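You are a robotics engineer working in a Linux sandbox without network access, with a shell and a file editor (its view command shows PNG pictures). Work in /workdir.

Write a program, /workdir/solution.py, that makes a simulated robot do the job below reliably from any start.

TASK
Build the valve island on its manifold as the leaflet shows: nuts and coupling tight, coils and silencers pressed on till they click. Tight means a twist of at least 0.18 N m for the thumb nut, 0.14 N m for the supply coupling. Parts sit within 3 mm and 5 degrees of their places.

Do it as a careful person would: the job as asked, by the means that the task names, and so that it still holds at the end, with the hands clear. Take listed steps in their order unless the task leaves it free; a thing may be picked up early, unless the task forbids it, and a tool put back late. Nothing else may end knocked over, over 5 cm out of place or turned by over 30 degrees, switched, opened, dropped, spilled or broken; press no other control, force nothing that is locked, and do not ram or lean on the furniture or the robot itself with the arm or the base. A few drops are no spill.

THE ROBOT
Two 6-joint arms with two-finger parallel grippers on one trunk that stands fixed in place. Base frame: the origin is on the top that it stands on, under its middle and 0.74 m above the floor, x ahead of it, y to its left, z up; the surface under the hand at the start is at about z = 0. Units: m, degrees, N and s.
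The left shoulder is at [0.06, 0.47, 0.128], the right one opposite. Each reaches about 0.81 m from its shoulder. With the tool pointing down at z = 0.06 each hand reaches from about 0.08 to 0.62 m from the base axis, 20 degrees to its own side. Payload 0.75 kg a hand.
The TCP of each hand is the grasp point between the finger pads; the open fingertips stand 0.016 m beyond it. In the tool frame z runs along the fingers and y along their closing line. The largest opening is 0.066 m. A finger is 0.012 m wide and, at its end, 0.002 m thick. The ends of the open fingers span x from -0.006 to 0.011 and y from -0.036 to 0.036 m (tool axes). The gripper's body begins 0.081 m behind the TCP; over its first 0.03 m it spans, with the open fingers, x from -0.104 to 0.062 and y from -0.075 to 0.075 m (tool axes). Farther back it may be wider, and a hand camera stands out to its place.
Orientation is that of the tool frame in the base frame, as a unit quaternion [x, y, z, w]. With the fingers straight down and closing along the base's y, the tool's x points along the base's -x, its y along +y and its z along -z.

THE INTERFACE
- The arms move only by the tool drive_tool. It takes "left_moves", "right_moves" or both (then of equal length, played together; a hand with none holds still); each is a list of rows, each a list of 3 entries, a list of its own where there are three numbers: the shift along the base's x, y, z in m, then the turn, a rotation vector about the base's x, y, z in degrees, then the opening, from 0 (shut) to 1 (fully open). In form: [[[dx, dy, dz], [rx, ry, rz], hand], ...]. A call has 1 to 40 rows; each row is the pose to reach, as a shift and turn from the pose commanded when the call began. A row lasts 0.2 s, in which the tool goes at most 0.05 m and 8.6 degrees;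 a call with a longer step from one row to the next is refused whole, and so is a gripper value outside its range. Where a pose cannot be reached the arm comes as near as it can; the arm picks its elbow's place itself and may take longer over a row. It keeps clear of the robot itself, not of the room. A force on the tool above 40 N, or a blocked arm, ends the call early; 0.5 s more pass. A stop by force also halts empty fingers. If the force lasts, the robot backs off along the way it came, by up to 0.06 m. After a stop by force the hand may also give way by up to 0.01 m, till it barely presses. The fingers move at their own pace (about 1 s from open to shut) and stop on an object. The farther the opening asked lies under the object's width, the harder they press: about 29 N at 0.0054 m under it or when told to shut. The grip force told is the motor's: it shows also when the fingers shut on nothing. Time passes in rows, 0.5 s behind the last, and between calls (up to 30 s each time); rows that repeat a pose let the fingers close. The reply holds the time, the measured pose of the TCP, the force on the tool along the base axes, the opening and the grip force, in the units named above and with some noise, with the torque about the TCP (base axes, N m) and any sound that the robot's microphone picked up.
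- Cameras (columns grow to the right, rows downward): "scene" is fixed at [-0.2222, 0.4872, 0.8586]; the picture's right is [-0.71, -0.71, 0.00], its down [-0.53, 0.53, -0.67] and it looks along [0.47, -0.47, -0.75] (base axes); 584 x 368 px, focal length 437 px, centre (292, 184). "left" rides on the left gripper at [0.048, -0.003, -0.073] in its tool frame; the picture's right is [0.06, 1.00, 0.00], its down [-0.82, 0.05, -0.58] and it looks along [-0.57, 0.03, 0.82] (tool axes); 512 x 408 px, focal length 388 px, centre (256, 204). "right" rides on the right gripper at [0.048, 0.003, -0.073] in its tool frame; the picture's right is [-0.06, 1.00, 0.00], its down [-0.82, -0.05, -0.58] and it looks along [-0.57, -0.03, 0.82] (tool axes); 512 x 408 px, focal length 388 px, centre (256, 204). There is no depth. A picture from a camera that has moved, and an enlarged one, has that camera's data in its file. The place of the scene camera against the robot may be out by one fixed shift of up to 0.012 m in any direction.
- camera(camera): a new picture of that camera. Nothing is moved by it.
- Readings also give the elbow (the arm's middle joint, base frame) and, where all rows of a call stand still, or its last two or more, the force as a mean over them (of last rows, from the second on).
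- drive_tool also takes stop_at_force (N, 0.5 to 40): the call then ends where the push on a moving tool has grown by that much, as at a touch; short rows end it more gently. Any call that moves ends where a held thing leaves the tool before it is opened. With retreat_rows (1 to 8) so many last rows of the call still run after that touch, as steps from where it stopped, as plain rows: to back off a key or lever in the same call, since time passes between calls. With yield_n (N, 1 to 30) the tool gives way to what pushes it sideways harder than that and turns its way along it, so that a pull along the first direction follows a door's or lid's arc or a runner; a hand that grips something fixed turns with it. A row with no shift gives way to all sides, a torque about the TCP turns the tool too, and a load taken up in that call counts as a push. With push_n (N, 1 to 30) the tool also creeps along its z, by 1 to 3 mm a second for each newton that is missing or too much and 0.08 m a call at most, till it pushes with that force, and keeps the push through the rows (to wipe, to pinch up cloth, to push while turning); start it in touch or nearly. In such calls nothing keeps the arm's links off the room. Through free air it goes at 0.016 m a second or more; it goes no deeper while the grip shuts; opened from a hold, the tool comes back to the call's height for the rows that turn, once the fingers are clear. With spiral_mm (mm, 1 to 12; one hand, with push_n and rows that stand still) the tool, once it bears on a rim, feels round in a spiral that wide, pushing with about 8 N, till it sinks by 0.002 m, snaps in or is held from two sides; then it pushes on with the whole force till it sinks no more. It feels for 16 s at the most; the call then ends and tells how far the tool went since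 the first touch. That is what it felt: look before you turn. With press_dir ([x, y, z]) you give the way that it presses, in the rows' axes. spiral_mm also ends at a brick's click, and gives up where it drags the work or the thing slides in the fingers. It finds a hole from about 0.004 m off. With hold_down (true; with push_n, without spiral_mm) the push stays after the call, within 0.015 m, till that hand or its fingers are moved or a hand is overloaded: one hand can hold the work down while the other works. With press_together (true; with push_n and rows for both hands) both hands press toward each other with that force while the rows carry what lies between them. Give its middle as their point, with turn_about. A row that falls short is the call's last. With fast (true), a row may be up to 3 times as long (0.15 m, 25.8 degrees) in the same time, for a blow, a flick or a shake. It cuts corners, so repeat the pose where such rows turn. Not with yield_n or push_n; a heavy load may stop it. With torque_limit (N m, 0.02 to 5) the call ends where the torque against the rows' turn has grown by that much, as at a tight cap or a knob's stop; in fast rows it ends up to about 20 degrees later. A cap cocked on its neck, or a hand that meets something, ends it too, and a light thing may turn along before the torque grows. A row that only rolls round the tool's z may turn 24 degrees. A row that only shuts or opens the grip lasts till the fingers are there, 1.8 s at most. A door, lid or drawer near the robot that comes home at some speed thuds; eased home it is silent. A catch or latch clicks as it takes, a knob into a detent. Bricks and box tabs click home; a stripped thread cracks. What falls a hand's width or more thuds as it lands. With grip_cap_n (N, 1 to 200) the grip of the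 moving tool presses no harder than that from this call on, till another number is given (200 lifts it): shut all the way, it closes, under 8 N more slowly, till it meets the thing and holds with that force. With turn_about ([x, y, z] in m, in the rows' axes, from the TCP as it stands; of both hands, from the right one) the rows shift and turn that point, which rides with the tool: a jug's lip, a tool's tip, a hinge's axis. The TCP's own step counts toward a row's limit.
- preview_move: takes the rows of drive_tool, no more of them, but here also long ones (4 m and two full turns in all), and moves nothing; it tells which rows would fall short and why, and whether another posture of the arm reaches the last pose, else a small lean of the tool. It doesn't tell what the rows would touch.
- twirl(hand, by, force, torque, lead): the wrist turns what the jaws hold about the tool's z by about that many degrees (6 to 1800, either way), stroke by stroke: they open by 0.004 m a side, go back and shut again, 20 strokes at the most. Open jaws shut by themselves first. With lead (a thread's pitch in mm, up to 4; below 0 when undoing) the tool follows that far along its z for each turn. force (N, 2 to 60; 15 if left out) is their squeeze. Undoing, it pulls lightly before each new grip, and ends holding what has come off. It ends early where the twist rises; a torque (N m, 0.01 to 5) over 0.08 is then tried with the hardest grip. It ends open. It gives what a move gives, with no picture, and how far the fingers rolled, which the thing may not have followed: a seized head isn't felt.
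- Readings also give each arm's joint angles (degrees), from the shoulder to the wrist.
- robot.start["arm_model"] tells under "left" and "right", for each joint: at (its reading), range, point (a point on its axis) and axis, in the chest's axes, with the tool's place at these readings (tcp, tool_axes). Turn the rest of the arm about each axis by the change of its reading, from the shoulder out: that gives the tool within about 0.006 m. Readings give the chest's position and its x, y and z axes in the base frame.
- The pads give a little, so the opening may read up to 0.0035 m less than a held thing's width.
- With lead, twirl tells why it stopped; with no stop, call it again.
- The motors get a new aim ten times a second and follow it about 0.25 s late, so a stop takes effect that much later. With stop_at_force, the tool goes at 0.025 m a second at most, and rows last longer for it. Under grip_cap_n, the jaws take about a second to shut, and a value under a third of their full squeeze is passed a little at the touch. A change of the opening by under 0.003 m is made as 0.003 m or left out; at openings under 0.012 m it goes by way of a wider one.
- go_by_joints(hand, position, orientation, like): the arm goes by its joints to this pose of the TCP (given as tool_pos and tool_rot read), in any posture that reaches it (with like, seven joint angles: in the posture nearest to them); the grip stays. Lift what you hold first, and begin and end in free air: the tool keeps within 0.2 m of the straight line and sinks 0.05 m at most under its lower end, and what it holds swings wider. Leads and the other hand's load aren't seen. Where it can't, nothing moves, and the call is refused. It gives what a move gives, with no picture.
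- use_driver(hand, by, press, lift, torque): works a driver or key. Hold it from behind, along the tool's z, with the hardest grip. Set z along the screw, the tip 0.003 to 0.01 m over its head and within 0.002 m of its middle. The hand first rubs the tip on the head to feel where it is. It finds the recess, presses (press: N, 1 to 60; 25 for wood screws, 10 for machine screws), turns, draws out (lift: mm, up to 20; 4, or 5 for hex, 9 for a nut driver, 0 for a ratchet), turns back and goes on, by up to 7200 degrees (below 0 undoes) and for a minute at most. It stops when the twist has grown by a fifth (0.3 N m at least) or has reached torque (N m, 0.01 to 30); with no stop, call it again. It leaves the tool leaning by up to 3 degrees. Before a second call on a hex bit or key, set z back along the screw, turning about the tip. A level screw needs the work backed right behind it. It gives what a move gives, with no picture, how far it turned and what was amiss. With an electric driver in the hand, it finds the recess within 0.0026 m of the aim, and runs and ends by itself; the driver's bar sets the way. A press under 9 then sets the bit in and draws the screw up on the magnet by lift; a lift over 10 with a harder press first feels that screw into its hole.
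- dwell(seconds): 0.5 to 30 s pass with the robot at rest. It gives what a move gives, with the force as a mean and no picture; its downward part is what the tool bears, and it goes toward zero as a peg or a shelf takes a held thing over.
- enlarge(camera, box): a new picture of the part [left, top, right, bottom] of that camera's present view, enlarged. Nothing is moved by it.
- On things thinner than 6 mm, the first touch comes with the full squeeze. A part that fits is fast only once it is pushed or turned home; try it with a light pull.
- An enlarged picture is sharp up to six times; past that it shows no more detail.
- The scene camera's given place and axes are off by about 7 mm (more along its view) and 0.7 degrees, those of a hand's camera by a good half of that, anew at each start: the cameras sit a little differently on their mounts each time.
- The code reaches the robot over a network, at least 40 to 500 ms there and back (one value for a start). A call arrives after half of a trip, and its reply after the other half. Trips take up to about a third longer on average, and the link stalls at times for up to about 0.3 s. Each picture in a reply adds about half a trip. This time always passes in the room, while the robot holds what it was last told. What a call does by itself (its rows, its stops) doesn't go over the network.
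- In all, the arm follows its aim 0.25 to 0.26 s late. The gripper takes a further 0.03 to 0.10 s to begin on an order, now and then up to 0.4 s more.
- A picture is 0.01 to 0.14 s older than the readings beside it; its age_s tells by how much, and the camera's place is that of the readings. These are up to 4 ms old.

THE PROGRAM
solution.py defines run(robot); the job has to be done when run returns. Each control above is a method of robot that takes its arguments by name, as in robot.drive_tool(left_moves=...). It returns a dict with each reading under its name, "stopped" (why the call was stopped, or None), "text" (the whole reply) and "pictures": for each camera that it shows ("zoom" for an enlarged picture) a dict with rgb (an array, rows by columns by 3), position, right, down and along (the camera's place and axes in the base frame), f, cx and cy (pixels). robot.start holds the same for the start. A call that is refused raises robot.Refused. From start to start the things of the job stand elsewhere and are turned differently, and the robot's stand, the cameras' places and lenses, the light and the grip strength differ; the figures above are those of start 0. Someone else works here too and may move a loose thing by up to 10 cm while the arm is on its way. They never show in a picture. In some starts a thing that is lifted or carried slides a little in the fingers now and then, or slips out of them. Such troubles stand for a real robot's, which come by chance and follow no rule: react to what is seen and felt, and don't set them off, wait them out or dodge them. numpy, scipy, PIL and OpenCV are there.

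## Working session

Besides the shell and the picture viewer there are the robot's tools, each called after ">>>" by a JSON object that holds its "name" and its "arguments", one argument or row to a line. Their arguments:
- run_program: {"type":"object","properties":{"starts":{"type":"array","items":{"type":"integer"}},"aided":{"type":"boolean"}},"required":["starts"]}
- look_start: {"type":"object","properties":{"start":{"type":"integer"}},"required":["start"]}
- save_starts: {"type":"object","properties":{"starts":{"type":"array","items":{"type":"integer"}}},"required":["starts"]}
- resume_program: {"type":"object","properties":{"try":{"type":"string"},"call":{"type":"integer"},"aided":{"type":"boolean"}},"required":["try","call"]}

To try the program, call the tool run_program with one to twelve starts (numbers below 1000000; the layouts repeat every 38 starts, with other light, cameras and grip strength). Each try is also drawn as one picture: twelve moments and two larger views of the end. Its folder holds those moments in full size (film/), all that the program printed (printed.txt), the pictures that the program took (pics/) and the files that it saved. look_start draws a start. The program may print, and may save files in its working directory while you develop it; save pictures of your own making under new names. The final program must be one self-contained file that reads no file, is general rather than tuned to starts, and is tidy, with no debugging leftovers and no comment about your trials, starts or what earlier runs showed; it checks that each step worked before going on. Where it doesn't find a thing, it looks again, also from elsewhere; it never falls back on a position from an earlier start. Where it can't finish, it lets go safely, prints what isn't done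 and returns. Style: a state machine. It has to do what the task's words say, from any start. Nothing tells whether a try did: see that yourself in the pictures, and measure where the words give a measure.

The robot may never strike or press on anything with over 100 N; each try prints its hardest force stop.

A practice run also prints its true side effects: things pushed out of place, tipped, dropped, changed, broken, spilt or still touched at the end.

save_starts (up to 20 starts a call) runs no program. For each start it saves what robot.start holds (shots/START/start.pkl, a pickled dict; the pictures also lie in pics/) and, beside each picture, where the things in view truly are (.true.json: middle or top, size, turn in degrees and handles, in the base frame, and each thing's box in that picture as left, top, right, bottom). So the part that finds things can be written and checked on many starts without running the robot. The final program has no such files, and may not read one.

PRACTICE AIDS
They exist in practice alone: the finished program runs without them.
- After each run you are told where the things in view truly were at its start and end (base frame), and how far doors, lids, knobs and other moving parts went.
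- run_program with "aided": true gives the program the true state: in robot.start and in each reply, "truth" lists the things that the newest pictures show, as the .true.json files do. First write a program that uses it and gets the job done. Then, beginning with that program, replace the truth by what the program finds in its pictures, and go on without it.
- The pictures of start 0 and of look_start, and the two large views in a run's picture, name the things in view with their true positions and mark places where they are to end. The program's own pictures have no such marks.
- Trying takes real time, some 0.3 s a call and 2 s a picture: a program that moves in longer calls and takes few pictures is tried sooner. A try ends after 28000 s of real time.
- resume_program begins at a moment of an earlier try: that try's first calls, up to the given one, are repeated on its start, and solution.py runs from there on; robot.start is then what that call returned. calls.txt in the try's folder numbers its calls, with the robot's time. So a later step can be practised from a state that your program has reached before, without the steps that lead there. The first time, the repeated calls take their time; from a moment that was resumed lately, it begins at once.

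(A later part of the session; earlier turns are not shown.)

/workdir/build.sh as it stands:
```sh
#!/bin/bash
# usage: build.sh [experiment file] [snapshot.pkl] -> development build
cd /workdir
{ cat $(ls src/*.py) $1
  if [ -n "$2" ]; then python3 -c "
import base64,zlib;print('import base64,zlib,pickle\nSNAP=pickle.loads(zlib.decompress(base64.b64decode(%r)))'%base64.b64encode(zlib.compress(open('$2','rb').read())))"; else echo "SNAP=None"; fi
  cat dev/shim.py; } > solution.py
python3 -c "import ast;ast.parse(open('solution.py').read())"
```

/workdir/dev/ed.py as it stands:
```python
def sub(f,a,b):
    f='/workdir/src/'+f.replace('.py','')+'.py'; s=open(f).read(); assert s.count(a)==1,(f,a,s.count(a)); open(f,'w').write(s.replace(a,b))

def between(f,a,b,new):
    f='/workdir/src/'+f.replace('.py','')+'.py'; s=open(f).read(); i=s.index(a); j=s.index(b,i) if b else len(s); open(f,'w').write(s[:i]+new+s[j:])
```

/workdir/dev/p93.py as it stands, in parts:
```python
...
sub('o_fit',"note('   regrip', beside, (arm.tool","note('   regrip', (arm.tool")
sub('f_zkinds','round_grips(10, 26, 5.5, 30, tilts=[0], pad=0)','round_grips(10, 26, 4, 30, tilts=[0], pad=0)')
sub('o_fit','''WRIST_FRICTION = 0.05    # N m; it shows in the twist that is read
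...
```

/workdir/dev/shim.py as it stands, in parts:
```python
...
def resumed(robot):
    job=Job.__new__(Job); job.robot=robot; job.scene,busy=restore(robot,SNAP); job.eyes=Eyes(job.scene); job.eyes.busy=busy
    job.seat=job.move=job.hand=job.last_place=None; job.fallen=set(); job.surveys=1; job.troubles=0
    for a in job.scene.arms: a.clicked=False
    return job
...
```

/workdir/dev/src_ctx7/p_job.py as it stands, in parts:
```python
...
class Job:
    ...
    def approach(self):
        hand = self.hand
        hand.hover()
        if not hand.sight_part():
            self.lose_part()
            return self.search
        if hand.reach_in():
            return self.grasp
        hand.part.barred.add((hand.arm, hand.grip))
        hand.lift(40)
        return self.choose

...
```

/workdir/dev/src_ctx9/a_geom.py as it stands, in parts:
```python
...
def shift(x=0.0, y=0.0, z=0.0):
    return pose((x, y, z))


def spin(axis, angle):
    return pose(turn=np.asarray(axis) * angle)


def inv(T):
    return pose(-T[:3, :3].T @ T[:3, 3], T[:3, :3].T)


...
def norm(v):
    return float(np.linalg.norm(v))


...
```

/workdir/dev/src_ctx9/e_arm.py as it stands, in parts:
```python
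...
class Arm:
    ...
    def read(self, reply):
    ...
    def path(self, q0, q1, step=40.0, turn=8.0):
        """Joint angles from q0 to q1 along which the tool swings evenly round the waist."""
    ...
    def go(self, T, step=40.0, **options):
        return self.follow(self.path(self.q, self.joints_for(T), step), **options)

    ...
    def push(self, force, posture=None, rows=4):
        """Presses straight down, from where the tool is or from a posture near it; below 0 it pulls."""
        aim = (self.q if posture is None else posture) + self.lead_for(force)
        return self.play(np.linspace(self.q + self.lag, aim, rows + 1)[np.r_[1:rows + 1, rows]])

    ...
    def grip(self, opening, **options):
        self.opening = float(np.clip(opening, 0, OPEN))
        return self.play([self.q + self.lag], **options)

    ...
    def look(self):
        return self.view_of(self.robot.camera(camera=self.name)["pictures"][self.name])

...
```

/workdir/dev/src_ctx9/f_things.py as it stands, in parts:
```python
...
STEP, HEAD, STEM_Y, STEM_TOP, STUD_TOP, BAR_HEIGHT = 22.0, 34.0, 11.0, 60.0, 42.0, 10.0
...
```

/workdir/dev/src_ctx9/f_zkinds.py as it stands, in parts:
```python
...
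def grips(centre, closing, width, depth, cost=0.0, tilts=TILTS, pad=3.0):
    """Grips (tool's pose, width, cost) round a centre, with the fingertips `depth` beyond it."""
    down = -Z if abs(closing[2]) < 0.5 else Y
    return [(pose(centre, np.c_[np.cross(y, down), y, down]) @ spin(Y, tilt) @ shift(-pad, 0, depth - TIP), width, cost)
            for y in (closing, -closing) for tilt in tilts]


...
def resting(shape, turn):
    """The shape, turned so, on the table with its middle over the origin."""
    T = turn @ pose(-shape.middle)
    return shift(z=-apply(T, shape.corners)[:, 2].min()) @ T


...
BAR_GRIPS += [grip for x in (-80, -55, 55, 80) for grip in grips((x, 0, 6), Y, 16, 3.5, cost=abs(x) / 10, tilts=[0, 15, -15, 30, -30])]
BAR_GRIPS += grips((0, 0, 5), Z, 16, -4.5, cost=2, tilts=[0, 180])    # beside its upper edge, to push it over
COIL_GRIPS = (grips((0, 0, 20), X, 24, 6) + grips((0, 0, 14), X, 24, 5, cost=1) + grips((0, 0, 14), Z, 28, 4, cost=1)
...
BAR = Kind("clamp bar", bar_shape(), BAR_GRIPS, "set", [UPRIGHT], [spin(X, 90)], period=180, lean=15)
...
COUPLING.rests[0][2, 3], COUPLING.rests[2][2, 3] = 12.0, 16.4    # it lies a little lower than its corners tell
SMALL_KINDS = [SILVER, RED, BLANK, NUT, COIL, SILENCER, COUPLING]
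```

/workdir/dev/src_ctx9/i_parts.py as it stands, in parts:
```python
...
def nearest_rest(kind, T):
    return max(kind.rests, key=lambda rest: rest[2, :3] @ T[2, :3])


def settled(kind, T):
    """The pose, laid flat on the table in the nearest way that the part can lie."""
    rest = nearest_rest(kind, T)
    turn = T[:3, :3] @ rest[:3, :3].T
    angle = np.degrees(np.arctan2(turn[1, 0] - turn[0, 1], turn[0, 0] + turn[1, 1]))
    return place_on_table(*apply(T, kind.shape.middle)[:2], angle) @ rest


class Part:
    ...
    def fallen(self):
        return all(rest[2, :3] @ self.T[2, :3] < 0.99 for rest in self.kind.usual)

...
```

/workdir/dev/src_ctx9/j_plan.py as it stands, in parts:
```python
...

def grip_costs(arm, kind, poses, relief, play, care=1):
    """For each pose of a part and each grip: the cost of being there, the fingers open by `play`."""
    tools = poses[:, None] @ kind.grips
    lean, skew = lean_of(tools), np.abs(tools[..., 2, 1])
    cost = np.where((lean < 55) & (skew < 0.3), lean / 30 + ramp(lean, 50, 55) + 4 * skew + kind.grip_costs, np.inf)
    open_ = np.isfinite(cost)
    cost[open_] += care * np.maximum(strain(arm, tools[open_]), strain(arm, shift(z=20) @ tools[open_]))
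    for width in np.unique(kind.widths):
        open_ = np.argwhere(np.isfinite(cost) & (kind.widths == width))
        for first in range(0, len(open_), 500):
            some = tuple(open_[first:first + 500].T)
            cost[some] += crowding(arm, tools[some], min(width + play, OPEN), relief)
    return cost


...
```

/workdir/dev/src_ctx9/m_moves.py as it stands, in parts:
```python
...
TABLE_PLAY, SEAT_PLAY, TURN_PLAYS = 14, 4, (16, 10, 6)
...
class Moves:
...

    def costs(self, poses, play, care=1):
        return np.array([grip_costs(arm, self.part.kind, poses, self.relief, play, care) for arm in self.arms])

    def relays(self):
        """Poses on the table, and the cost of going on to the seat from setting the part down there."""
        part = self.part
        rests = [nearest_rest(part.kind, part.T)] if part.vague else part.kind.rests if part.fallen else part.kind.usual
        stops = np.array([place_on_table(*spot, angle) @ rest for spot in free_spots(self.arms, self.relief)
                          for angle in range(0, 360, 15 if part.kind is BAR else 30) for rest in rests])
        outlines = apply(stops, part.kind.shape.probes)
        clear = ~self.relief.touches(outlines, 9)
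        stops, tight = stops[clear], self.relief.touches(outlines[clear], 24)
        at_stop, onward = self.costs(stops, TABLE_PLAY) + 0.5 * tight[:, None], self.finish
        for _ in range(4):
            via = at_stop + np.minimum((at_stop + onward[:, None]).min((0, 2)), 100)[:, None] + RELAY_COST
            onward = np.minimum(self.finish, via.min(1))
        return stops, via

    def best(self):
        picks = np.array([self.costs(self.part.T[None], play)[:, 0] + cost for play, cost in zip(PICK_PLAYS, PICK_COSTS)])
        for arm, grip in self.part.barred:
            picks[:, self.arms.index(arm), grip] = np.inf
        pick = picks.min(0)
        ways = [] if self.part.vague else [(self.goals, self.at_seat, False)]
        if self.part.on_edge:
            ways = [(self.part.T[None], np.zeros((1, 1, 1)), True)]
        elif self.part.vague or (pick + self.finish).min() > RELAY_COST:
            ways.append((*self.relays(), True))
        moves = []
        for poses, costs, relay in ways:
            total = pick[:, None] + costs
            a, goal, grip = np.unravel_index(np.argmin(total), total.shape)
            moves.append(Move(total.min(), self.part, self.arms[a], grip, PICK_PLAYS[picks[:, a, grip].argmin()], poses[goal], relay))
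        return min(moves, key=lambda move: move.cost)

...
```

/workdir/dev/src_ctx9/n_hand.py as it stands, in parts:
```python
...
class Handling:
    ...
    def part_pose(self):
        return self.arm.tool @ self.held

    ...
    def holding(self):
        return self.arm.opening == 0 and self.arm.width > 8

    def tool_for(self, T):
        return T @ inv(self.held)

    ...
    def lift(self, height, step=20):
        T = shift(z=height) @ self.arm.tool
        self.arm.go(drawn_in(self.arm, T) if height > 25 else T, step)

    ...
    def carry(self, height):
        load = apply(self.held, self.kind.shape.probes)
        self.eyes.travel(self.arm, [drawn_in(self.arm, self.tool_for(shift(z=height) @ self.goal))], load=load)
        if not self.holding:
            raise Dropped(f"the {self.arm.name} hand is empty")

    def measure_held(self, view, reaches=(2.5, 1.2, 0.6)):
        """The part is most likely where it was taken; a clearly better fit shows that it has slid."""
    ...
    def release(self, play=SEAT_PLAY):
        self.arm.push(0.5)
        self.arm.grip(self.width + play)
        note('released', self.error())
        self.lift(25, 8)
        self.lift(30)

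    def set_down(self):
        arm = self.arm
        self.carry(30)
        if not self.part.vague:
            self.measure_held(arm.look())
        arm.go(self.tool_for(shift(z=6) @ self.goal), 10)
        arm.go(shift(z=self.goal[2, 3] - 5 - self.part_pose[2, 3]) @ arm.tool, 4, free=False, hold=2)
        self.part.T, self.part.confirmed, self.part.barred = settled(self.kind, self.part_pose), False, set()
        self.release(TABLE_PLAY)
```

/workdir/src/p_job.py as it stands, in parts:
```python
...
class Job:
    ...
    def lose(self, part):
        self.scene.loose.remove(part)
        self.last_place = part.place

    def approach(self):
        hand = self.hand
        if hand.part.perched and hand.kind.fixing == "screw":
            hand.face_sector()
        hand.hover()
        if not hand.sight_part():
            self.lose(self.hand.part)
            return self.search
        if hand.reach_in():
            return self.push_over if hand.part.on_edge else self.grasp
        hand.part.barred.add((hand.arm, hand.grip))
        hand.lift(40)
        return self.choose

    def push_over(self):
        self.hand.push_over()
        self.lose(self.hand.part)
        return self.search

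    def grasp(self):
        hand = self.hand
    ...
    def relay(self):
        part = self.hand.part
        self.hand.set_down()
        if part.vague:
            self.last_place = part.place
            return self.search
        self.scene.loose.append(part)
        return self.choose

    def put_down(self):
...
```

```bash
cd /workdir; cat dev/e21.py; cat > dev/e22.py <<'E'
EXPERIMENT=1
def run(robot):
    job=resumed(robot)
    job.fallen.add(BAR)
    bar=[p for p in job.scene.loose if p.kind is BAR][0]
    job.lose(bar); job.seat=job.scene.seats[4]
    choose=job.choose
    def stop_or_choose():
        if job.scene.seats[4].filled: return job.finish
        return choose()
    job.choose=stop_or_choose
    job.run(job.search)
E
./build.sh dev/e22.py runs/031_start10/snap_282.pkl; cat dev/nt.sh
```

```text
EXPERIMENT=1
LAST=7
def run(robot):
    job=resumed(robot); choose=job.choose
    def choose_():
        if all(s.filled and not s.waits_for for s in job.scene.seats[:LAST]): return job.finish
        return choose()
    job.choose=choose_; job.run(choose_)
#!/bin/bash
# nt.sh run from-pattern to-pattern exclude-regex
f=/workdir/runs/${1/_/_start}/notes.txt
awk -v a="$2" -v b="$3" '$1>=a&&$1<=b' $f | grep -v -E "SNAP|at grasp|lifted${4:+|$4}" | cut -c1-200 | sed 's/\.\([0-9]\)[0-9]\([] ]\)/.\1\2/g; s/-0\.0\([] ]\)/0\1/g; s/\.0\([] ]\)/\1/g; s/ None//g; s/; the commanded pose is now the measured one//'
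```

>>> {"name": "resume_program", "arguments": {
  "try": "031_start10",
  "call": 282,
  "aided": true
}}

```text
start 10: the program ran to its end; ended at 2293 s after 312 calls; force stops 0; side effects: none; picture: runs/036_start10/film.png
truly, at the start (base frame, m): silver air valve middle [0.351, 0.118, 0.03], turned -162.0 degrees; red air valve middle [0.424, 0.343, 0.03], turned -90.0 degrees; silver air valve middle [0.132, -0.031, 0.03], turned -37.0 degrees; blanking block middle [0.147, 0.269, 0.015], turned 107.0 degrees; clamp bar middle [0.419, 0.271, 0.005], turned 163.0 degrees; thumb nut middle [0.342, -0.055, 0.008], turned -135.0 degrees; thumb nut middle [0.063, 0.092, 0.008], turned -72.0 degrees; solenoid coil middle [0.169, -0.379, 0.014], turned -67.0 degrees; solenoid coil middle [0.135, -0.175, 0.014], turned 28.0 degrees; solenoid coil middle [0.434, -0.345, 0.014], turned -28.0 degrees; exhaust silencer middle [0.173, 0.047, 0.009], turned -114.0 degrees; exhaust silencer middle [0.137, -0.276, 0.009], turned -47.0 degrees; supply coupling middle [0.236, -0.314, 0.012], turned 129.0 degrees; leaflet middle [0.523, -0.038, 0.133], turned -102.0 degrees
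truly, at the end (base frame, m): silver air valve middle [0.245, -0.077, 0.074], turned -90.0 degrees; red air valve middle [0.245, -0.001, 0.074], turned -90.0 degrees; silver air valve middle [0.245, 0.037, 0.074], turned -90.0 degrees; blanking block middle [0.245, -0.039, 0.059], turned -90.0 degrees; clamp bar middle [0.467, 0.47, 0.008], turned 165.0 degrees; thumb nut middle [0.342, -0.055, 0.008], turned -135.0 degrees; thumb nut middle [0.063, 0.092, 0.008], turned -72.0 degrees; solenoid coil middle [0.169, -0.379, 0.014], turned -67.0 degrees; solenoid coil middle [0.135, -0.175, 0.014], turned 28.0 degrees; solenoid coil middle [0.434, -0.345, 0.014], turned -28.0 degrees; exhaust silencer middle [0.173, 0.047, 0.009], turned -114.0 degrees; exhaust silencer middle [0.137, -0.276, 0.009], turned -47.0 degrees; supply coupling middle [0.236, -0.314, 0.012], turned 129.0 degrees
Not done: clamp bar, thumb nut 1, thumb nut 2, coil on station 1, coil on station 2, coil on station 4, silencer 1, silencer 2, supply coupling
```

```bash
cd /workdir/dev; ./nt.sh 036_10 0 3000 "guess" | cut -c1-150 | head -90; cat ../runs/036_start10/printed.txt | head -20
```

```text
282 STATE search
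288 identify [416 260] clamp bar 244 0.8 0.8 0 0 up [0 1 0] TRUE clamp  d6 z8 yaw167 tilt90
290 identify [416 260] clamp bar 268.4 0.8 0.8 0 0 up [0 1 0] TRUE clamp  d7 z8 yaw167 tilt90
290 STATE stop_or_choose
290 MOVE clamp bar left 49 2 True [421.1 258.1] [420 253.3 8]
290 STATE approach
292 hover clamp bar 127.1 0.8 TRUE clamp  d7 z8 yaw167 tilt90
293    close 0.8 [-5.2 -0.3 1.7 -0.6 -0.3 0.6]
295 reached 0.5
295 STATE push_over
297 STATE search
303 identify [428 268] clamp bar 286.4 0.8 0.8 0 0 up [0 1 0] TRUE clamp  d7 z8 yaw167 tilt90
305 identify [428 268] clamp bar 273.9 0.8 0.8 0 0 up [0 1 0] TRUE clamp  d7 z8 yaw167 tilt90
305 STATE stop_or_choose
305 MOVE clamp bar left 51 2 True [421.8 268.6] [423 273.5 8]
305 STATE approach
307 hover clamp bar 118.1 0.8 TRUE clamp  d7 z8 yaw167 tilt90
308    close 0.8 [-0.2 -0.2 -2.3 0.6 0.2 -0.8]
310 reached 1.4
310 STATE push_over
312 STATE search
318 identify [424 280] clamp bar 280.4 0.8 0.8 0 0 up [0 1 0] TRUE clamp  d6 z8 yaw167 tilt90
320 identify [424 280] clamp bar 271.4 0.8 0.8 0 0 up [0 1 0] TRUE clamp  d6 z8 yaw167 tilt90
320 STATE stop_or_choose
320 MOVE clamp bar left 51 2 True [424.5 279.2] [425.7 284.1 8]
320 STATE approach
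322 hover clamp bar 117.3 0.8 TRUE clamp  d6 z8 yaw167 tilt90
323    close 0.8 [0.7 0.1 -2.3 0.5 0.1 -0.7]
325 reached 1.3
325 STATE push_over
327 STATE search
333 identify [436 288] clamp bar 261.8 0.7 0.7 0 0 up [0 1 0] TRUE clamp  d6 z8 yaw167 tilt90
335 identify [436 288] clamp bar 229.8 0.7 0.8 0 0 up [0 1 0] TRUE clamp  d6 z8 yaw167 tilt90
335 STATE stop_or_choose
335 MOVE clamp bar left 49 2 True [429.4 291.2] [428.2 286.3 8]
335 STATE approach
337 hover clamp bar 119.1 0.8 TRUE clamp  d6 z8 yaw167 tilt90
338    close 0.8 [-0.8 1.7 -0.2 0 0.2 0.2]
340 reached 1
340 STATE push_over
342 STATE search
348 identify [432 300] clamp bar 262.6 0.7 0.7 0 0 up [0 1 0] TRUE clamp  d6 z8 yaw166 tilt90
350 identify [432 300] clamp bar 230.3 0.7 0.8 0 0 up [0 1 0] TRUE clamp  d6 z8 yaw166 tilt90
350 STATE stop_or_choose
350 MOVE clamp bar left 49 2 True [431.9 301.9] [430.7 297.1 8]
350 STATE approach
352 hover clamp bar 115.9 0.8 TRUE clamp  d6 z8 yaw166 tilt90
353    close 0.8 [-1.3 1.9 -0.6 0 0.3 0.5]
355 reached 1.2
355 STATE push_over
357 STATE search
363 identify [436 308] clamp bar 175.6 0.8 0.8 0 0 up [0 1 0] TRUE clamp  d11 z8 yaw166 tilt90
365 identify [436 308] clamp bar 235.2 0.7 0.8 0 0 up [0 1 0] TRUE clamp  d7 z8 yaw166 tilt90
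365 STATE stop_or_choose
365 MOVE clamp bar left 51 2 True [432.9 308.7] [434.2 313.5 8]
365 STATE approach
367 hover clamp bar 121.8 0.8 TRUE clamp  d7 z8 yaw166 tilt90
368    close 0.8 [4.5 0.4 -2 0.4 0 -0.5]
370 reached 1
370 STATE push_over
372 STATE search
378 identify [436 320] clamp bar 175.8 0.8 0.8 0 0 up [0 1 0] TRUE clamp  d7 z8 yaw166 tilt90
380 identify [436 320] clamp bar 234.7 0.7 0.8 0 0 up [0 1 0] TRUE clamp  d8 z8 yaw166 tilt90
380 STATE stop_or_choose
380 MOVE clamp bar left 51 2 True [435.7 320.3] [436.9 325.1 8]
380 STATE approach
382 hover clamp bar 119.9 0.8 TRUE clamp  d8 z8 yaw166 tilt90
383    close 0.8 [3.5 0.7 -1.7 -0.4 0 -0.3]
386 reached 0.9
386 STATE push_over
388 STATE search
394 identify [444 328] clamp bar 192.9 0.7 0.8 0 0 up [0 1 0] TRUE clamp  d7 z8 yaw166 tilt90
396 identify [444 328] clamp bar 241.7 0.7 0.8 0 0 up [0 1 0] TRUE clamp  d7 z8 yaw166 tilt90
396 STATE stop_or_choose
396 MOVE clamp bar left 49 2 True [438.4 329.6] [437.1 324.8 8]
396 STATE approach
398 hover clamp bar 121.6 0.8 TRUE clamp  d7 z8 yaw166 tilt90
399    close 0.8 [-5.1 -0.1 2.2 -0.4 0.2 0.5]
401 reached 1.3
401 STATE push_over
403 STATE search
409 identify [444 340] clamp bar 192.3 0.7 0.8 0 0 up [0 1 0] TRUE clamp  d6 z8 yaw166 tilt90
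411 identify [444 340] clamp bar 240.2 0.7 0.8 0 0 up [0 1 0] TRUE clamp  d7 z8 yaw166 tilt90
411 STATE stop_or_choose
411 MOVE clamp bar left 49 2 True [441.4 341.4] [440.2 336.5 8]
411 STATE approach
413 hover clamp bar 113.7 0.8 TRUE clamp  d7 z8 yaw166 tilt90
414    close 0.8 [-0.9 2.2 1.8 0 0.1 0.4]
417 reached 0.7
417 STATE push_over
Not done: clamp bar, thumb nut 1, thumb nut 2, coil on station 1, coil on station 2, coil on station 4, silencer 1, silencer 2, supply coupling
```

```bash
cd /workdir/dev; python3 - <<'E'
from ed import *
sub('f_zkinds','''BAR_GRIPS += grips((0, 0, 5), Z, 16, -4.5, cost=2, tilts=[0, 180])    # beside its upper edge, to push it over''',
 '''BAR_GRIPS += grips((0, 0, 5), Z, BAR_HEIGHT, -1.5, cost=2, tilts=[0, 180])    # when it stands on its edge''')
sub('f_zkinds','''SMALL_KINDS = [''','''TIPPED_BAR = [resting(BAR.shape, spin(X, 90 + angle)) for angle in (-42, 42)]    # past its balance
SMALL_KINDS = [''')
sub('j_plan','''def grip_costs(arm, kind, poses, relief, play, care=1):''','''def grip_costs(arm, kind, poses, relief, play, care=1, most_skew=0.3):''')
sub('j_plan','(skew < 0.3)','(skew < most_skew)')
sub('m_moves','''    def costs(self, poses, play, care=1):
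        return np.array([grip_costs(arm, self.part.kind, poses, self.relief, play, care) for arm in self.arms])''',
'''    def costs(self, poses, play, **options):
        return np.array([grip_costs(arm, self.part.kind, poses, self.relief, play, **options) for arm in self.arms])''')
sub('m_moves','''        rests = [nearest_rest(part.kind, part.T)] if part.vague else part.kind.rests if part.fallen else part.kind.usual
''','''        rests, skew = part.kind.rests if part.fallen else part.kind.usual, 0.3
        if part.on_edge:
            rests, skew = TIPPED_BAR, 0.7
        elif part.vague:
            rests = [nearest_rest(part.kind, part.T)]
''')
sub('m_moves','self.costs(stops, TABLE_PLAY) + 0.5','self.costs(stops, TABLE_PLAY, most_skew=skew) + 0.5')
sub('m_moves','''        if self.part.on_edge:
            ways = [(self.part.T[None], np.zeros((1, 1, 1)), True)]
        elif self.part.vague or''','''        if self.part.vague or''')
sub('n_hand','''    def push_over(self):
        self.arm.go(self.arm.tool @ shift(y=(self.arm.opening - BAR_HEIGHT) / 2 + 11), 4, stop_at_force=20)
        self.lift(50)

''','')
sub('n_hand','self.arm.width > 8','self.arm.width > 7')
sub('n_hand','''        self.release(TABLE_PLAY)
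''','''        self.release(TABLE_PLAY)

    def tip_over(self):
        """Stands the part on the table leaning so far that it falls flat as the fingers draw back."""
        arm = self.arm
        self.carry(30)
        arm.go(self.tool_for(shift(z=2) @ self.goal), 8)
        arm.grip(self.width + SEAT_PLAY)
        arm.go(arm.tool @ shift(z=-25), 8)
        self.lift(40)
''')
sub('p_job','''            return self.push_over if hand.part.on_edge else self.grasp''','''            return self.grasp''')
sub('p_job','''    def push_over(self):
        self.hand.push_over()
        self.lose(self.hand.part)
        return self.search

''','')
sub('p_job','''        part = self.hand.part
        self.hand.set_down()
        if part.vague:
            self.last_place = part.place
            return self.search
        self.scene.loose.append(part)
        return self.choose
''','''        hand, part = self.hand, self.hand.part
        if part.on_edge:
            hand.tip_over()
        else:
            hand.set_down()
        if part.on_edge or part.vague:
            self.last_place = hand.goal[:2, 3]
            return self.search
        self.scene.loose.append(part)
        return self.choose
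''')
E
cd ..; python3 - <<'E'
s=open('dev/e22.py').read()
s=s.replace("if job.scene.seats[4].filled:","if job.scene.seats[4].filled or job.scene.seats[4].attempts>3:")
open('dev/e22.py','w').write(s)
E
./build.sh dev/e22.py runs/031_start10/snap_282.pkl; cat dev/off.py | head -30
```

```text
# offline helpers: rebuild arms and views from a run folder
from util import *
import time
G={}
def load_all(g):
    for f in sorted(glob.glob('/workdir/src/*.py')): exec(compile(open(f).read(),f,'exec'),g)
class FakeRobot: pass
def open_run(d,g):
    L=load_run(d)
    r=FakeRobot(); r.start=L[0]['r']
    for c,p in r.start['pictures'].items(): p['rgb']=np.array(Image.open(f'{d}/pics/000_{c}.png').convert('RGB'))
    A={h:g['Arm'](r,h) for h in ('left','right')}
    return L,r,A
def view_at(L,i,A):
    e=L[i]; a=A[e['kw']['camera']]
    for j in range(i,-1,-1):
        if a.name+'_gripper_width' in L[j]['r']: a.width=1000*L[j]['r'][a.name+'_gripper_width']; break
    v=a.view_of(pic(e)); v.i=i; return v
def truth0(n):
    d=json.load(open(glob.glob(f'/workdir/shots/{n%38}/pics/*scene.true.json')[0]))
    out={}
    for f in glob.glob(f'/workdir/shots/{n%38}/pics/*.true.json'):
        d=json.load(open(f))
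        for t in (d if isinstance(d,list) else d['things']): out[(t['name'],tuple(t['centre']))]=t
    return list(out.values())
def calibrated(d,g):
    globals().update(g)
    L,r,A=open_run(d,g)
    V=[view_at(L,i,A) for i,e in enumerate(L) if e['name']=='camera'][:16]
    cal=Calibration(list(A.values()))
```

>>> {"name": "resume_program", "arguments": {
  "try": "031_start10",
  "call": 282,
  "aided": true
}}

```text
start 10: the program ran to its end; ended at 1590 s after 78 calls; force stops 0; side effects: none; picture: runs/037_start10/film.png
truly, at the start (base frame, m): silver air valve middle [0.351, 0.118, 0.03], turned -162.0 degrees; red air valve middle [0.424, 0.343, 0.03], turned -90.0 degrees; silver air valve middle [0.132, -0.031, 0.03], turned -37.0 degrees; blanking block middle [0.147, 0.269, 0.015], turned 107.0 degrees; clamp bar middle [0.419, 0.271, 0.005], turned 163.0 degrees; thumb nut middle [0.342, -0.055, 0.008], turned -135.0 degrees; thumb nut middle [0.063, 0.092, 0.008], turned -72.0 degrees; solenoid coil middle [0.169, -0.379, 0.014], turned -67.0 degrees; solenoid coil middle [0.135, -0.175, 0.014], turned 28.0 degrees; solenoid coil middle [0.434, -0.345, 0.014], turned -28.0 degrees; exhaust silencer middle [0.173, 0.047, 0.009], turned -114.0 degrees; exhaust silencer middle [0.137, -0.276, 0.009], turned -47.0 degrees; supply coupling middle [0.236, -0.314, 0.012], turned 129.0 degrees; leaflet middle [0.523, -0.038, 0.133], turned -102.0 degrees
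truly, at the end (base frame, m): 
Not done: thumb nut 1, thumb nut 2, coil on station 1, coil on station 2, coil on station 4, silencer 1, silencer 2, supply coupling
```

```bash
cd /workdir/dev; ./nt.sh 037_10 0 3000 "guess|STATE" | cut -c1-150 | head -70; cat ../runs/037_start10/printed.txt | head -20
```

```text
288 identify [420 260] clamp bar 254.2 0.8 0.8 0 0 up [0 1 0] TRUE clamp  d6 z8 yaw167 tilt90
290 identify [420 260] clamp bar 272.5 0.8 0.8 0 0 up [0 1 0] TRUE clamp  d7 z8 yaw167 tilt90
290 MOVE clamp bar left 49 111 True [421.2 258.1] [420 303.7 5.9]
292 hover clamp bar 128.6 0.8 TRUE clamp  d7 z8 yaw167 tilt90
293    close 0.8 [-5.4 -0.2 1.7 -0.6 -0.3 0.6]
295 reached 1.2
296 between 0.8 [-0.3 0 0 -0.2 0 0.3] [0.2 0.9 0.6]
297 gripped 9.2 10 30.1 [0.1 0.9 0.6 -0.1 0.4 0]
309 identify [424 292] clamp bar 218.8 0.8 0.8 0 0 up [0 1 0] TRUE clamp  d8 z8 yaw-4 tilt90
311 identify [424 292] clamp bar 263.8 0.7 0.8 0 0 up [0 1 0] TRUE clamp  d7 z8 yaw-4 tilt90
311 MOVE clamp bar left 51 111 True [425.9 290] [420 303.7 5.9]
313 hover clamp bar 124.9 0.8 TRUE clamp  d7 z8 yaw-4 tilt90
314    close 0.8 [3.6 0.4 -1.9 0.1 0.5 -0.4]
316 reached 1.4
317 between 0.8 [0.1 0 0 0.2 0 -0.3] [-1.2 0.6 -1.7]
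318 gripped 9.2 10 29.8 [-1.2 0.6 -1.7 -0.1 0 0]
330 identify [416 304] clamp bar 310.2 0.9 0.9 0 0 up [0 0 1] TRUE clamp  d7 z5 yaw0 tilt180
332 identify [416 304] clamp bar 334 0.8 0.8 0 0 up [0 0 1] TRUE clamp  d7 z5 yaw0 tilt180
332 MOVE clamp bar left 3 2.4 False [414.4 303.9] [229.2 -23.9 66]
334 hover clamp bar 163.6 0.8 TRUE clamp  d7 z5 yaw0 tilt180
335    close 0.8 [-1.2 -1.3 1.8 0 -0.4 -0.1]
338 reached 0.8
339 between 0.8 [-0.5 0.1 -0.1 0.1 -0.5 0] [-0.4 -0.6 -0.9]
340 gripped 15.2 16 30.1 [-0.5 -0.7 -0.7 0.2 0.4 0.4]
343 held 0.8 0.8 97.1 [0.6 0.1 0.7 0 -0.7 -0.1] 
343 island 0.8 106.1 [0.8 0.3 2.6 0.4 -0.2 0]
343 error [-0.7 -2.6 45.5 0.4 -1 -0.6]
345 held 0.8 0.8 98.8 [0.8 0 0.5 0 -0.6 -0.1] 
345 island 0.7 92.7 [-0.5 0 0 0.1 -0.1 0]
346 held 0.8 0.8 109.5 [0.9 0 0.6 0 -0.6 -0.2] 
346 error [1 -0.5 24.3 0.1 -0.1 0]
348 aligned (0 0) [-0.3 0.4 24.8 0.3 0.3 0] 2
349 dipped [0 0.3 17.4 0.4 -0.2 0]
349    TRUE [227 -19 86] -90 179
350 sunk 8 [-0.4 0.7 7.4 -0.2 0 0]
351 held 0.6 0.6 74.7 [-0.7 0 0.4 0 -0.5 -0.1] 
351 island 0.7 91.2 [-0.3 -0.2 0 0 -0.1 0]
351 error [-2.3 -0.1 7.1 -0.3 0 0]
352 sunk -3 [-3.3 0.5 1.1 -0.1 0.4 0]
353 pushed 8 [-2.9 0.5 1.3 -0.3 0.4 0.1] (2.8 -6.2 14.60)
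355 released [-2.8 0.9 0.8 -0.3 0.3 0.2]
359 inspect clamp bar 0.6 0.7 [0.1 -0.1 -0.7 0.7 0 0.1] (0.4 0.7 0.7 0.7 0.7 0.79)
Not done: thumb nut 1, thumb nut 2, coil on station 1, coil on station 2, coil on station 4, silencer 1, silencer 2, supply coupling
```

```bash
cd /workdir/dev; python3 - <<'E'
from ed import *
sub('f_zkinds','BAR_HEIGHT, -1.5, cost=2','BAR_HEIGHT, -2.3, cost=2')
sub('f_zkinds','for angle in (-42, 42)]','for angle in (-46, 46)]')
sub('m_moves','TIPPED_BAR, 0.7','TIPPED_BAR, 0.75')
E
cd ..; ./build.sh dev/e22.py runs/031_start10/snap_282.pkl
```

```text
(no output)
```

>>> {"name": "resume_program", "arguments": {
  "try": "031_start10",
  "call": 282,
  "aided": true
}}

```text
start 10: the program ran to its end; ended at 1590 s after 78 calls; force stops 0; side effects: none; picture: runs/038_start10/film.png
truly, at the start (base frame, m): silver air valve middle [0.351, 0.118, 0.03], turned -162.0 degrees; red air valve middle [0.424, 0.343, 0.03], turned -90.0 degrees; silver air valve middle [0.132, -0.031, 0.03], turned -37.0 degrees; blanking block middle [0.147, 0.269, 0.015], turned 107.0 degrees; clamp bar middle [0.419, 0.271, 0.005], turned 163.0 degrees; thumb nut middle [0.342, -0.055, 0.008], turned -135.0 degrees; thumb nut middle [0.063, 0.092, 0.008], turned -72.0 degrees; solenoid coil middle [0.169, -0.379, 0.014], turned -67.0 degrees; solenoid coil middle [0.135, -0.175, 0.014], turned 28.0 degrees; solenoid coil middle [0.434, -0.345, 0.014], turned -28.0 degrees; exhaust silencer middle [0.173, 0.047, 0.009], turned -114.0 degrees; exhaust silencer middle [0.137, -0.276, 0.009], turned -47.0 degrees; supply coupling middle [0.236, -0.314, 0.012], turned 129.0 degrees; leaflet middle [0.523, -0.038, 0.133], turned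 -102.0 degrees
truly, at the end (base frame, m): silver air valve middle [0.245, -0.077, 0.074], turned -90.0 degrees; red air valve middle [0.245, -0.001, 0.074], turned -90.0 degrees; silver air valve middle [0.245, 0.037, 0.074], turned -90.0 degrees; blanking block middle [0.245, -0.039, 0.059], turned -90.0 degrees; clamp bar middle [0.226, -0.019, 0.071], turned -90.0 degrees; thumb nut middle [0.342, -0.055, 0.008], turned -135.0 degrees; thumb nut middle [0.063, 0.092, 0.008], turned -72.0 degrees; solenoid coil middle [0.169, -0.379, 0.014], turned -67.0 degrees; solenoid coil middle [0.135, -0.175, 0.014], turned 28.0 degrees; solenoid coil middle [0.434, -0.345, 0.014], turned -28.0 degrees; exhaust silencer middle [0.173, 0.047, 0.009], turned -114.0 degrees; exhaust silencer middle [0.137, -0.276, 0.009], turned -47.0 degrees; supply coupling middle [0.236, -0.314, 0.012], turned 129.0 degrees
Not done: thumb nut 1, thumb nut 2, coil on station 1, coil on station 2, coil on station 4, silencer 1, silencer 2, supply coupling
```

```bash
cd /workdir/dev; ./nt.sh 038_10 0 3000 "guess|STATE" | grep -E "MOVE|identify|TROUB|inspect|gripped" | cut -c1-150 | head -70
```

```text
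288 identify [420 260] clamp bar 254.6 0.8 0.8 0 0 up [0 1 0] TRUE clamp  d6 z8 yaw167 tilt90
290 identify [420 260] clamp bar 272.3 0.8 0.8 0 0 up [0 1 0] TRUE clamp  d7 z8 yaw167 tilt90
290 MOVE clamp bar left 49 111.4 True [421.1 258.2] [420 303.4 5.5]
297 gripped 9.2 10 30.1 [-0.4 0.3 -0.3 0.3 0 0.2]
309 identify [424 288] clamp bar 221.1 0.7 0.8 0 0 up [0 1 0] TRUE clamp  d6 z8 yaw-5 tilt90
311 identify [424 288] clamp bar 263.5 0.7 0.8 0 0 up [0 1 0] TRUE clamp  d8 z8 yaw-5 tilt90
311 MOVE clamp bar left 51 111.4 True [426.2 287.6] [420 303.4 5.5]
318 gripped 9.2 10 30.1 [-0.8 0.7 -0.3 0 0.1 -0.1]
330 identify [416 304] clamp bar 312.2 0.9 0.9 0 0 up [0 0 1] 
332 identify [416 304] clamp bar 335.9 0.8 0.8 0 0 up [0 0 1] 
332 MOVE clamp bar left 6 2.4 False [415.1 303.5] [229.2 -23.9 66]
340 gripped 15.2 16 30.1 [1.1 -0.2 -0.5 0.1 0.5 0]
359 inspect clamp bar 0.6 0.8 [0 -0.4 -0.3 0.9 0.6 -0.3] (0.6 0.7 0.7 0.7 0.7 0.80)
```

```bash
cd /workdir/dev; cat rl.py | head -30; python3 - <<'E'
import pickle,numpy as np
from scipy.spatial.transform import Rotation as R
L=pickle.load(open('/workdir/runs/038_start10/log.pkl','rb'))
for i,e in enumerate(L):
    n=i+282
    if 297<=n<=304 or 318<=n<=325:
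        r=e['r']
        if 'left_tool_pos' in r:
            t=[x for x in r.get('truth',[]) if 'bar' in x['name']]
            print(n,e['name'],np.round(np.array(r['left_tool_pos'])*1000,1),np.round(R.from_quat(r['left_tool_rot']).as_matrix()[:,2],2),r['left_gripper_width'],r['left_force'],r.get('heard'),[(x['centre'],x['yaw'],x['tilt']) for x in t])
E
```

```text
# raw log: rl.py run from to [name]
from util import *
L=pickle.load(open(f'/workdir/runs/{sys.argv[1].replace("_","_start")}/log.pkl','rb')); b=L[0].get('base',0)
for i in range(int(sys.argv[2]),int(sys.argv[3])+1):
    e=L[i-b]; r=e['r']; h=[k[:-6] for k in e['kw'] if k.endswith('_moves')]
    if not h or e['name']=='preview_move': print(i,e['name']); continue
    h=h[0]; m=e['kw'][h+'_moves']
    T=[(np.round(np.array(t['centre'])*1000).astype(int).tolist(),t['yaw'],t['tilt']) for t in r.get('truth',[]) if len(sys.argv)>4 and sys.argv[4] in t['name'] and np.linalg.norm(np.array(t['centre'])-r[h+'_tool_pos'])<0.05]
    print(i,h[0],len(m),'op%.1f'%(m[-1][2]*66),'w%.1f'%(r[h+'_gripper_width']*1000),'gf',r[h+'_gripper_force'],'p',np.round(np.array(r[h+'_tool_pos'])*1000,1),'roll',r[h+'_joint angles'][6],'F',r[h+'_force'],'Tz',r[h+'_torque'][2],T,(r['stopped'] or '')[:70],r.get('heard') or '')
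297 drive_tool [428.7 264.4  23.4] [ 0.01  0.07 -1.  ] 0.0092 [0.9, 0.2, 0.4] None [([0.418, 0.264, 0.008], 167.0, 90)]
298 drive_tool [428.8 264.4  42. ] [ 0.01  0.07 -1.  ] 0.0092 [1.9, -0.9, -2.5] None [([0.418, 0.264, 0.026], 166.0, 90)]
299 drive_tool [403.5 313.7  42.4] [-0.08 -0.68 -0.73] 0.0092 [3.1, 0.1, -1.5] None [([0.422, 0.307, 0.038], -7.0, 136)]
300 drive_tool [403.9 308.9  19.1] [-0.07 -0.69 -0.72] 0.0092 [2.9, -0.7, -0.2] None [([0.423, 0.303, 0.014], -6.0, 136)]
301 drive_tool [404.  309.2  19.2] [-0.07 -0.69 -0.72] 0.0144 [0.3, -1.0, 0.6] None [([0.422, 0.294, 0.008], -5.0, 90)]
302 drive_tool [404.  328.6  33.9] [-0.08 -0.69 -0.72] 0.0144 [3.3, 0.2, -0.6] None [([0.422, 0.294, 0.008], -5.0, 90)]
303 drive_tool [404.8 329.9  71.7] [-0.07 -0.68 -0.73] 0.0144 [0.7, 0.0, -1.8] None [([0.422, 0.294, 0.008], -5.0, 90)]
304 drive_tool [413.7 443.9 245.3] [ 0.43 -0.65 -0.62] 0.0656 [-1.2, 0.3, -1.3] None [([0.422, 0.294, 0.008], -5.0, 90)]
318 drive_tool [431.6 294.5  24.1] [ 0.01  0.07 -1.  ] 0.0092 [2.0, -1.5, 1.1] None [([0.422, 0.293, 0.008], -5.0, 90)]
319 drive_tool [431.8 295.1  42.1] [ 0.01  0.07 -1.  ] 0.0092 [2.1, -0.6, -1.5] None [([0.422, 0.293, 0.026], -5.0, 90)]
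320 drive_tool [408.7 313.1  44. ] [-0.07 -0.68 -0.73] 0.0092 [3.5, 0.3, -1.7] None [([0.412, 0.306, 0.039], 1.0, 136)]
321 drive_tool [406.7 311.2  17.3] [-0.07 -0.69 -0.72] 0.0092 [-0.4, 0.9, -1.5] None [([0.411, 0.305, 0.012], 1.0, 136)]
322 drive_tool [406.7 311.   17.4] [-0.07 -0.69 -0.72] 0.0142 [0.5, 0.6, -1.6] None [([0.411, 0.305, 0.009], 0.0, 138)]
323 drive_tool [407.2 328.6  34.1] [-0.08 -0.69 -0.72] 0.0142 [-1.1, 0.0, -1.4] None []
324 drive_tool [409.4 330.   72.9] [-0.07 -0.68 -0.73] 0.0142 [0.9, 1.1, -2.2] None []
325 drive_tool [299.7 404.8 244.8] [ 0.04 -0.78 -0.62] 0.066 [2.9, 0.0, 1.5] None []
```

```bash
cd /workdir/dev; python3 - <<'E'
from ed import *
between('n_hand','    def set_down(self):',None,'''    def touch_down(self):
        arm = self.arm
        self.carry(30)
        if not self.part.vague:
            self.measure_held(arm.look())
        arm.go(self.tool_for(shift(z=6) @ self.goal), 10)
        arm.go(shift(z=self.goal[2, 3] - 5 - self.part_pose[2, 3]) @ arm.tool, 4, free=False, hold=2)

    def set_down(self):
        self.touch_down()
        self.part.T, self.part.confirmed, self.part.barred = settled(self.kind, self.part_pose), False, set()
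        self.release(TABLE_PLAY)

    def tip_over(self):
        """Stands the part on the table leaning so far that it falls flat as the fingers draw back."""
        arm = self.arm
        self.touch_down()
        arm.push(0.5)
        arm.grip(self.width + SEAT_PLAY)
        arm.go(arm.tool @ shift(z=-25), 8)
        self.lift(40)
''')
E
cd ..; ./build.sh dev/e22.py runs/031_start10/snap_282.pkl
```

```text
(no output)
```

>>> {"name": "resume_program", "arguments": {
  "try": "031_start10",
  "call": 282,
  "aided": true
}}

```text
start 10: the program ran to its end; ended at 1545 s after 59 calls; force stops 0; side effects: none; picture: runs/039_start10/film.png
truly, at the start (base frame, m): silver air valve middle [0.351, 0.118, 0.03], turned -162.0 degrees; red air valve middle [0.424, 0.343, 0.03], turned -90.0 degrees; silver air valve middle [0.132, -0.031, 0.03], turned -37.0 degrees; blanking block middle [0.147, 0.269, 0.015], turned 107.0 degrees; clamp bar middle [0.419, 0.271, 0.005], turned 163.0 degrees; thumb nut middle [0.342, -0.055, 0.008], turned -135.0 degrees; thumb nut middle [0.063, 0.092, 0.008], turned -72.0 degrees; solenoid coil middle [0.169, -0.379, 0.014], turned -67.0 degrees; solenoid coil middle [0.135, -0.175, 0.014], turned 28.0 degrees; solenoid coil middle [0.434, -0.345, 0.014], turned -28.0 degrees; exhaust silencer middle [0.173, 0.047, 0.009], turned -114.0 degrees; exhaust silencer middle [0.137, -0.276, 0.009], turned -47.0 degrees; supply coupling middle [0.236, -0.314, 0.012], turned 129.0 degrees; leaflet middle [0.523, -0.038, 0.133], turned -102.0 degrees
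truly, at the end (base frame, m): silver air valve middle [0.245, -0.077, 0.074], turned -90.0 degrees; red air valve middle [0.245, -0.001, 0.074], turned -90.0 degrees; silver air valve middle [0.245, 0.037, 0.074], turned -90.0 degrees; blanking block middle [0.245, -0.039, 0.059], turned -90.0 degrees; clamp bar middle [0.227, -0.02, 0.071], turned -90.0 degrees; thumb nut middle [0.342, -0.055, 0.008], turned -135.0 degrees; thumb nut middle [0.063, 0.092, 0.008], turned -72.0 degrees; solenoid coil middle [0.169, -0.379, 0.014], turned -67.0 degrees; solenoid coil middle [0.135, -0.175, 0.014], turned 28.0 degrees; solenoid coil middle [0.434, -0.345, 0.014], turned -28.0 degrees; exhaust silencer middle [0.173, 0.047, 0.009], turned -114.0 degrees; exhaust silencer middle [0.137, -0.276, 0.009], turned -47.0 degrees; supply coupling middle [0.236, -0.314, 0.012], turned 129.0 degrees
Not done: thumb nut 1, thumb nut 2, coil on station 1, coil on station 2, coil on station 4, silencer 1, silencer 2, supply coupling
```

```bash
cd /workdir/dev; ./nt.sh 039_10 0 3000 "guess|STATE" | grep -E "MOVE|identify|TROUB|inspect|gripped|held" | cut -c1-150 | head -70
```

```text
288 identify [420 260] clamp bar 253.3 0.8 0.8 0 0 up [0 1 0] TRUE clamp  d6 z8 yaw167 tilt90
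290 identify [420 260] clamp bar 270.1 0.7 0.8 0 0 up [0 1 0] TRUE clamp  d7 z8 yaw167 tilt90
290 MOVE clamp bar left 49 111.4 True [421.2 258.2] [420 303.4 5.5]
297 gripped 9.2 10 30.1 [-0.6 0.5 -0.1 0 0.1 0.1]
300 held 0.6 0.9 75.6 [-1.5 0.1 0 0 -0.1 -9.5] SLID
312 identify [428 308] clamp bar 297.8 0.8 0.8 0 0 up [0 0 1] TRUE clamp  d7 z5 yaw1 tilt180
314 identify [428 308] clamp bar 334.6 0.8 0.9 0 0 up [0 0 1] TRUE clamp  d8 z5 yaw1 tilt180
314 MOVE clamp bar left 6 2.4 False [429.1 305.5] [229.2 -23.9 66]
321 gripped 15.2 16 30.3 [-0.8 0.8 -0.5 0.3 0.2 -0.3]
324 held 0.8 0.8 104.3 [-0.3 0 0.3 0 0.4 0] 
326 held 0.8 0.8 101.2 [-0.2 0 0.1 0 0.2 -0.1] 
327 held 0.8 0.8 111.3 [-0.3 0 0.2 0 0.2 -0.1] 
332 held 0.6 0.7 79.1 [-0.6 -0.1 0.2 0 1.1 0] 
340 inspect clamp bar 0.6 0.7 [0 -0.1 -0.7 0.7 0.2 0] (0.2 0.7 0.7 0.7 0.7 0.79)
```

```bash
cd /workdir/dev; python3 - <<'E'
import pickle,numpy as np,glob,os
n=0
for d in sorted(glob.glob('/workdir/runs/0[2-3][0-9]_start*')):
    try: L=pickle.load(open(d+'/log.pkl','rb'))
    except Exception as e: continue
    if L[0].get('base',0): continue
    n+=1
    sn=sorted(glob.glob(d+'/snap_*.pkl'))
    M=pickle.load(open(sn[-1],'rb'))['manifold'] if sn else None
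    for i,e in enumerate(L):
        r=e['r']
        if r.get('stopped') and 'left the tool' in r['stopped']:
            h=[k[:-6] for k in e['kw'] if k.endswith('_moves')][0]
            p=np.array(r[h+'_tool_pos'])*1000
            j=i-1
            while j>0 and not(L[j]['name']=='drive_tool' and h+'_moves' in L[j]['kw'] and len(L[j]['kw'][h+'_moves'])==1): j-=1
            p0=np.array(L[j]['r'][h+'_tool_pos'])*1000
            loc=(np.linalg.inv(M)@np.r_[p,1])[:3] if M is not None else None
            print(os.path.basename(d),i,'calls since grip',i-j,'dt %.1f'%(r['clock']-L[j]['r']['clock']),'dist %.0f'%np.linalg.norm(p-p0),'in manifold',np.round(loc),r['stopped'][:22])
print(n)
E
```

```text
028_start0 378 calls since grip 1 dt 1.6 dist 20 in manifold [ -23. -180.   39.] stopped in row 5 (righ
028_start0 491 calls since grip 2 dt 4.0 dist 127 in manifold [240.  84. 158.] stopped in row 6 (righ
028_start1 120 calls since grip 1 dt 1.4 dist 19 in manifold [-247. -123.   52.] stopped in row 4 (left
028_start1 603 calls since grip 2 dt 3.8 dist 129 in manifold [ -19. -140.  159.] stopped in row 7 (righ
028_start2 450 calls since grip 2 dt 4.0 dist 123 in manifold [  44. -163.  148.] stopped in row 6 (left
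028_start2 482 calls since grip 2 dt 4.0 dist 129 in manifold [ -31. -154.  156.] stopped in row 7 (left
028_start7 167 calls since grip 2 dt 4.7 dist 132 in manifold [-415.  108.  150.] stopped in row 8 (left
028_start7 355 calls since grip 2 dt 4.7 dist 131 in manifold [ -23. -169.  153.] stopped in row 8 (righ
032_start11 152 calls since grip 1 dt 1.8 dist 22 in manifold [-433. -134.   49.] stopped in row 5 (left
032_start11 647 calls since grip 2 dt 8.8 dist 226 in manifold [-153. -151.   49.] stopped in row 32 (rig
032_start12 342 calls since grip 2 dt 3.1 dist 29 in manifold [-99. -18. 131.] stopped in row 4 (left
032_start13 196 calls since grip 2 dt 3.4 dist 132 in manifold [ -58. -147.  155.] stopped in row 7 (righ
032_start13 400 calls since grip 1 dt 2.0 dist 16 in manifold [ -69. -180.   38.] stopped in row 5 (righ
032_start5 298 calls since grip 2 dt 5.6 dist 204 in manifold [-196.   90.  150.] stopped in row 12 (lef
032_start8 208 calls since grip 2 dt 3.8 dist 119 in manifold [-447.  149.  138.] stopped in row 6 (left
035_start18 231 calls since grip 2 dt 4.9 dist 159 in manifold [-218.   -7.  152.] stopped in row 10 (lef
035_start18 344 calls since grip 1 dt 1.6 dist 19 in manifold [-114. -181.   38.] stopped in row 5 (left
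035_start23 155 calls since grip 2 dt 5.4 dist 253 in manifold [ -14. -107.  158.] stopped in row 14 (lef
035_start23 246 calls since grip 2 dt 3.9 dist 127 in manifold [ 114. -121.  143.] stopped in row 6 (righ
035_start24 183 calls since grip 2 dt 8.3 dist 281 in manifold [-218. -168.   57.] stopped in row 29 (lef
035_start24 862 calls since grip 2 dt 7.3 dist 276 in manifold [ -97. -191.  142.] stopped in row 25 (rig
34
```

```bash
cd /workdir; ./build.sh ""
```

```text
(no output)
```

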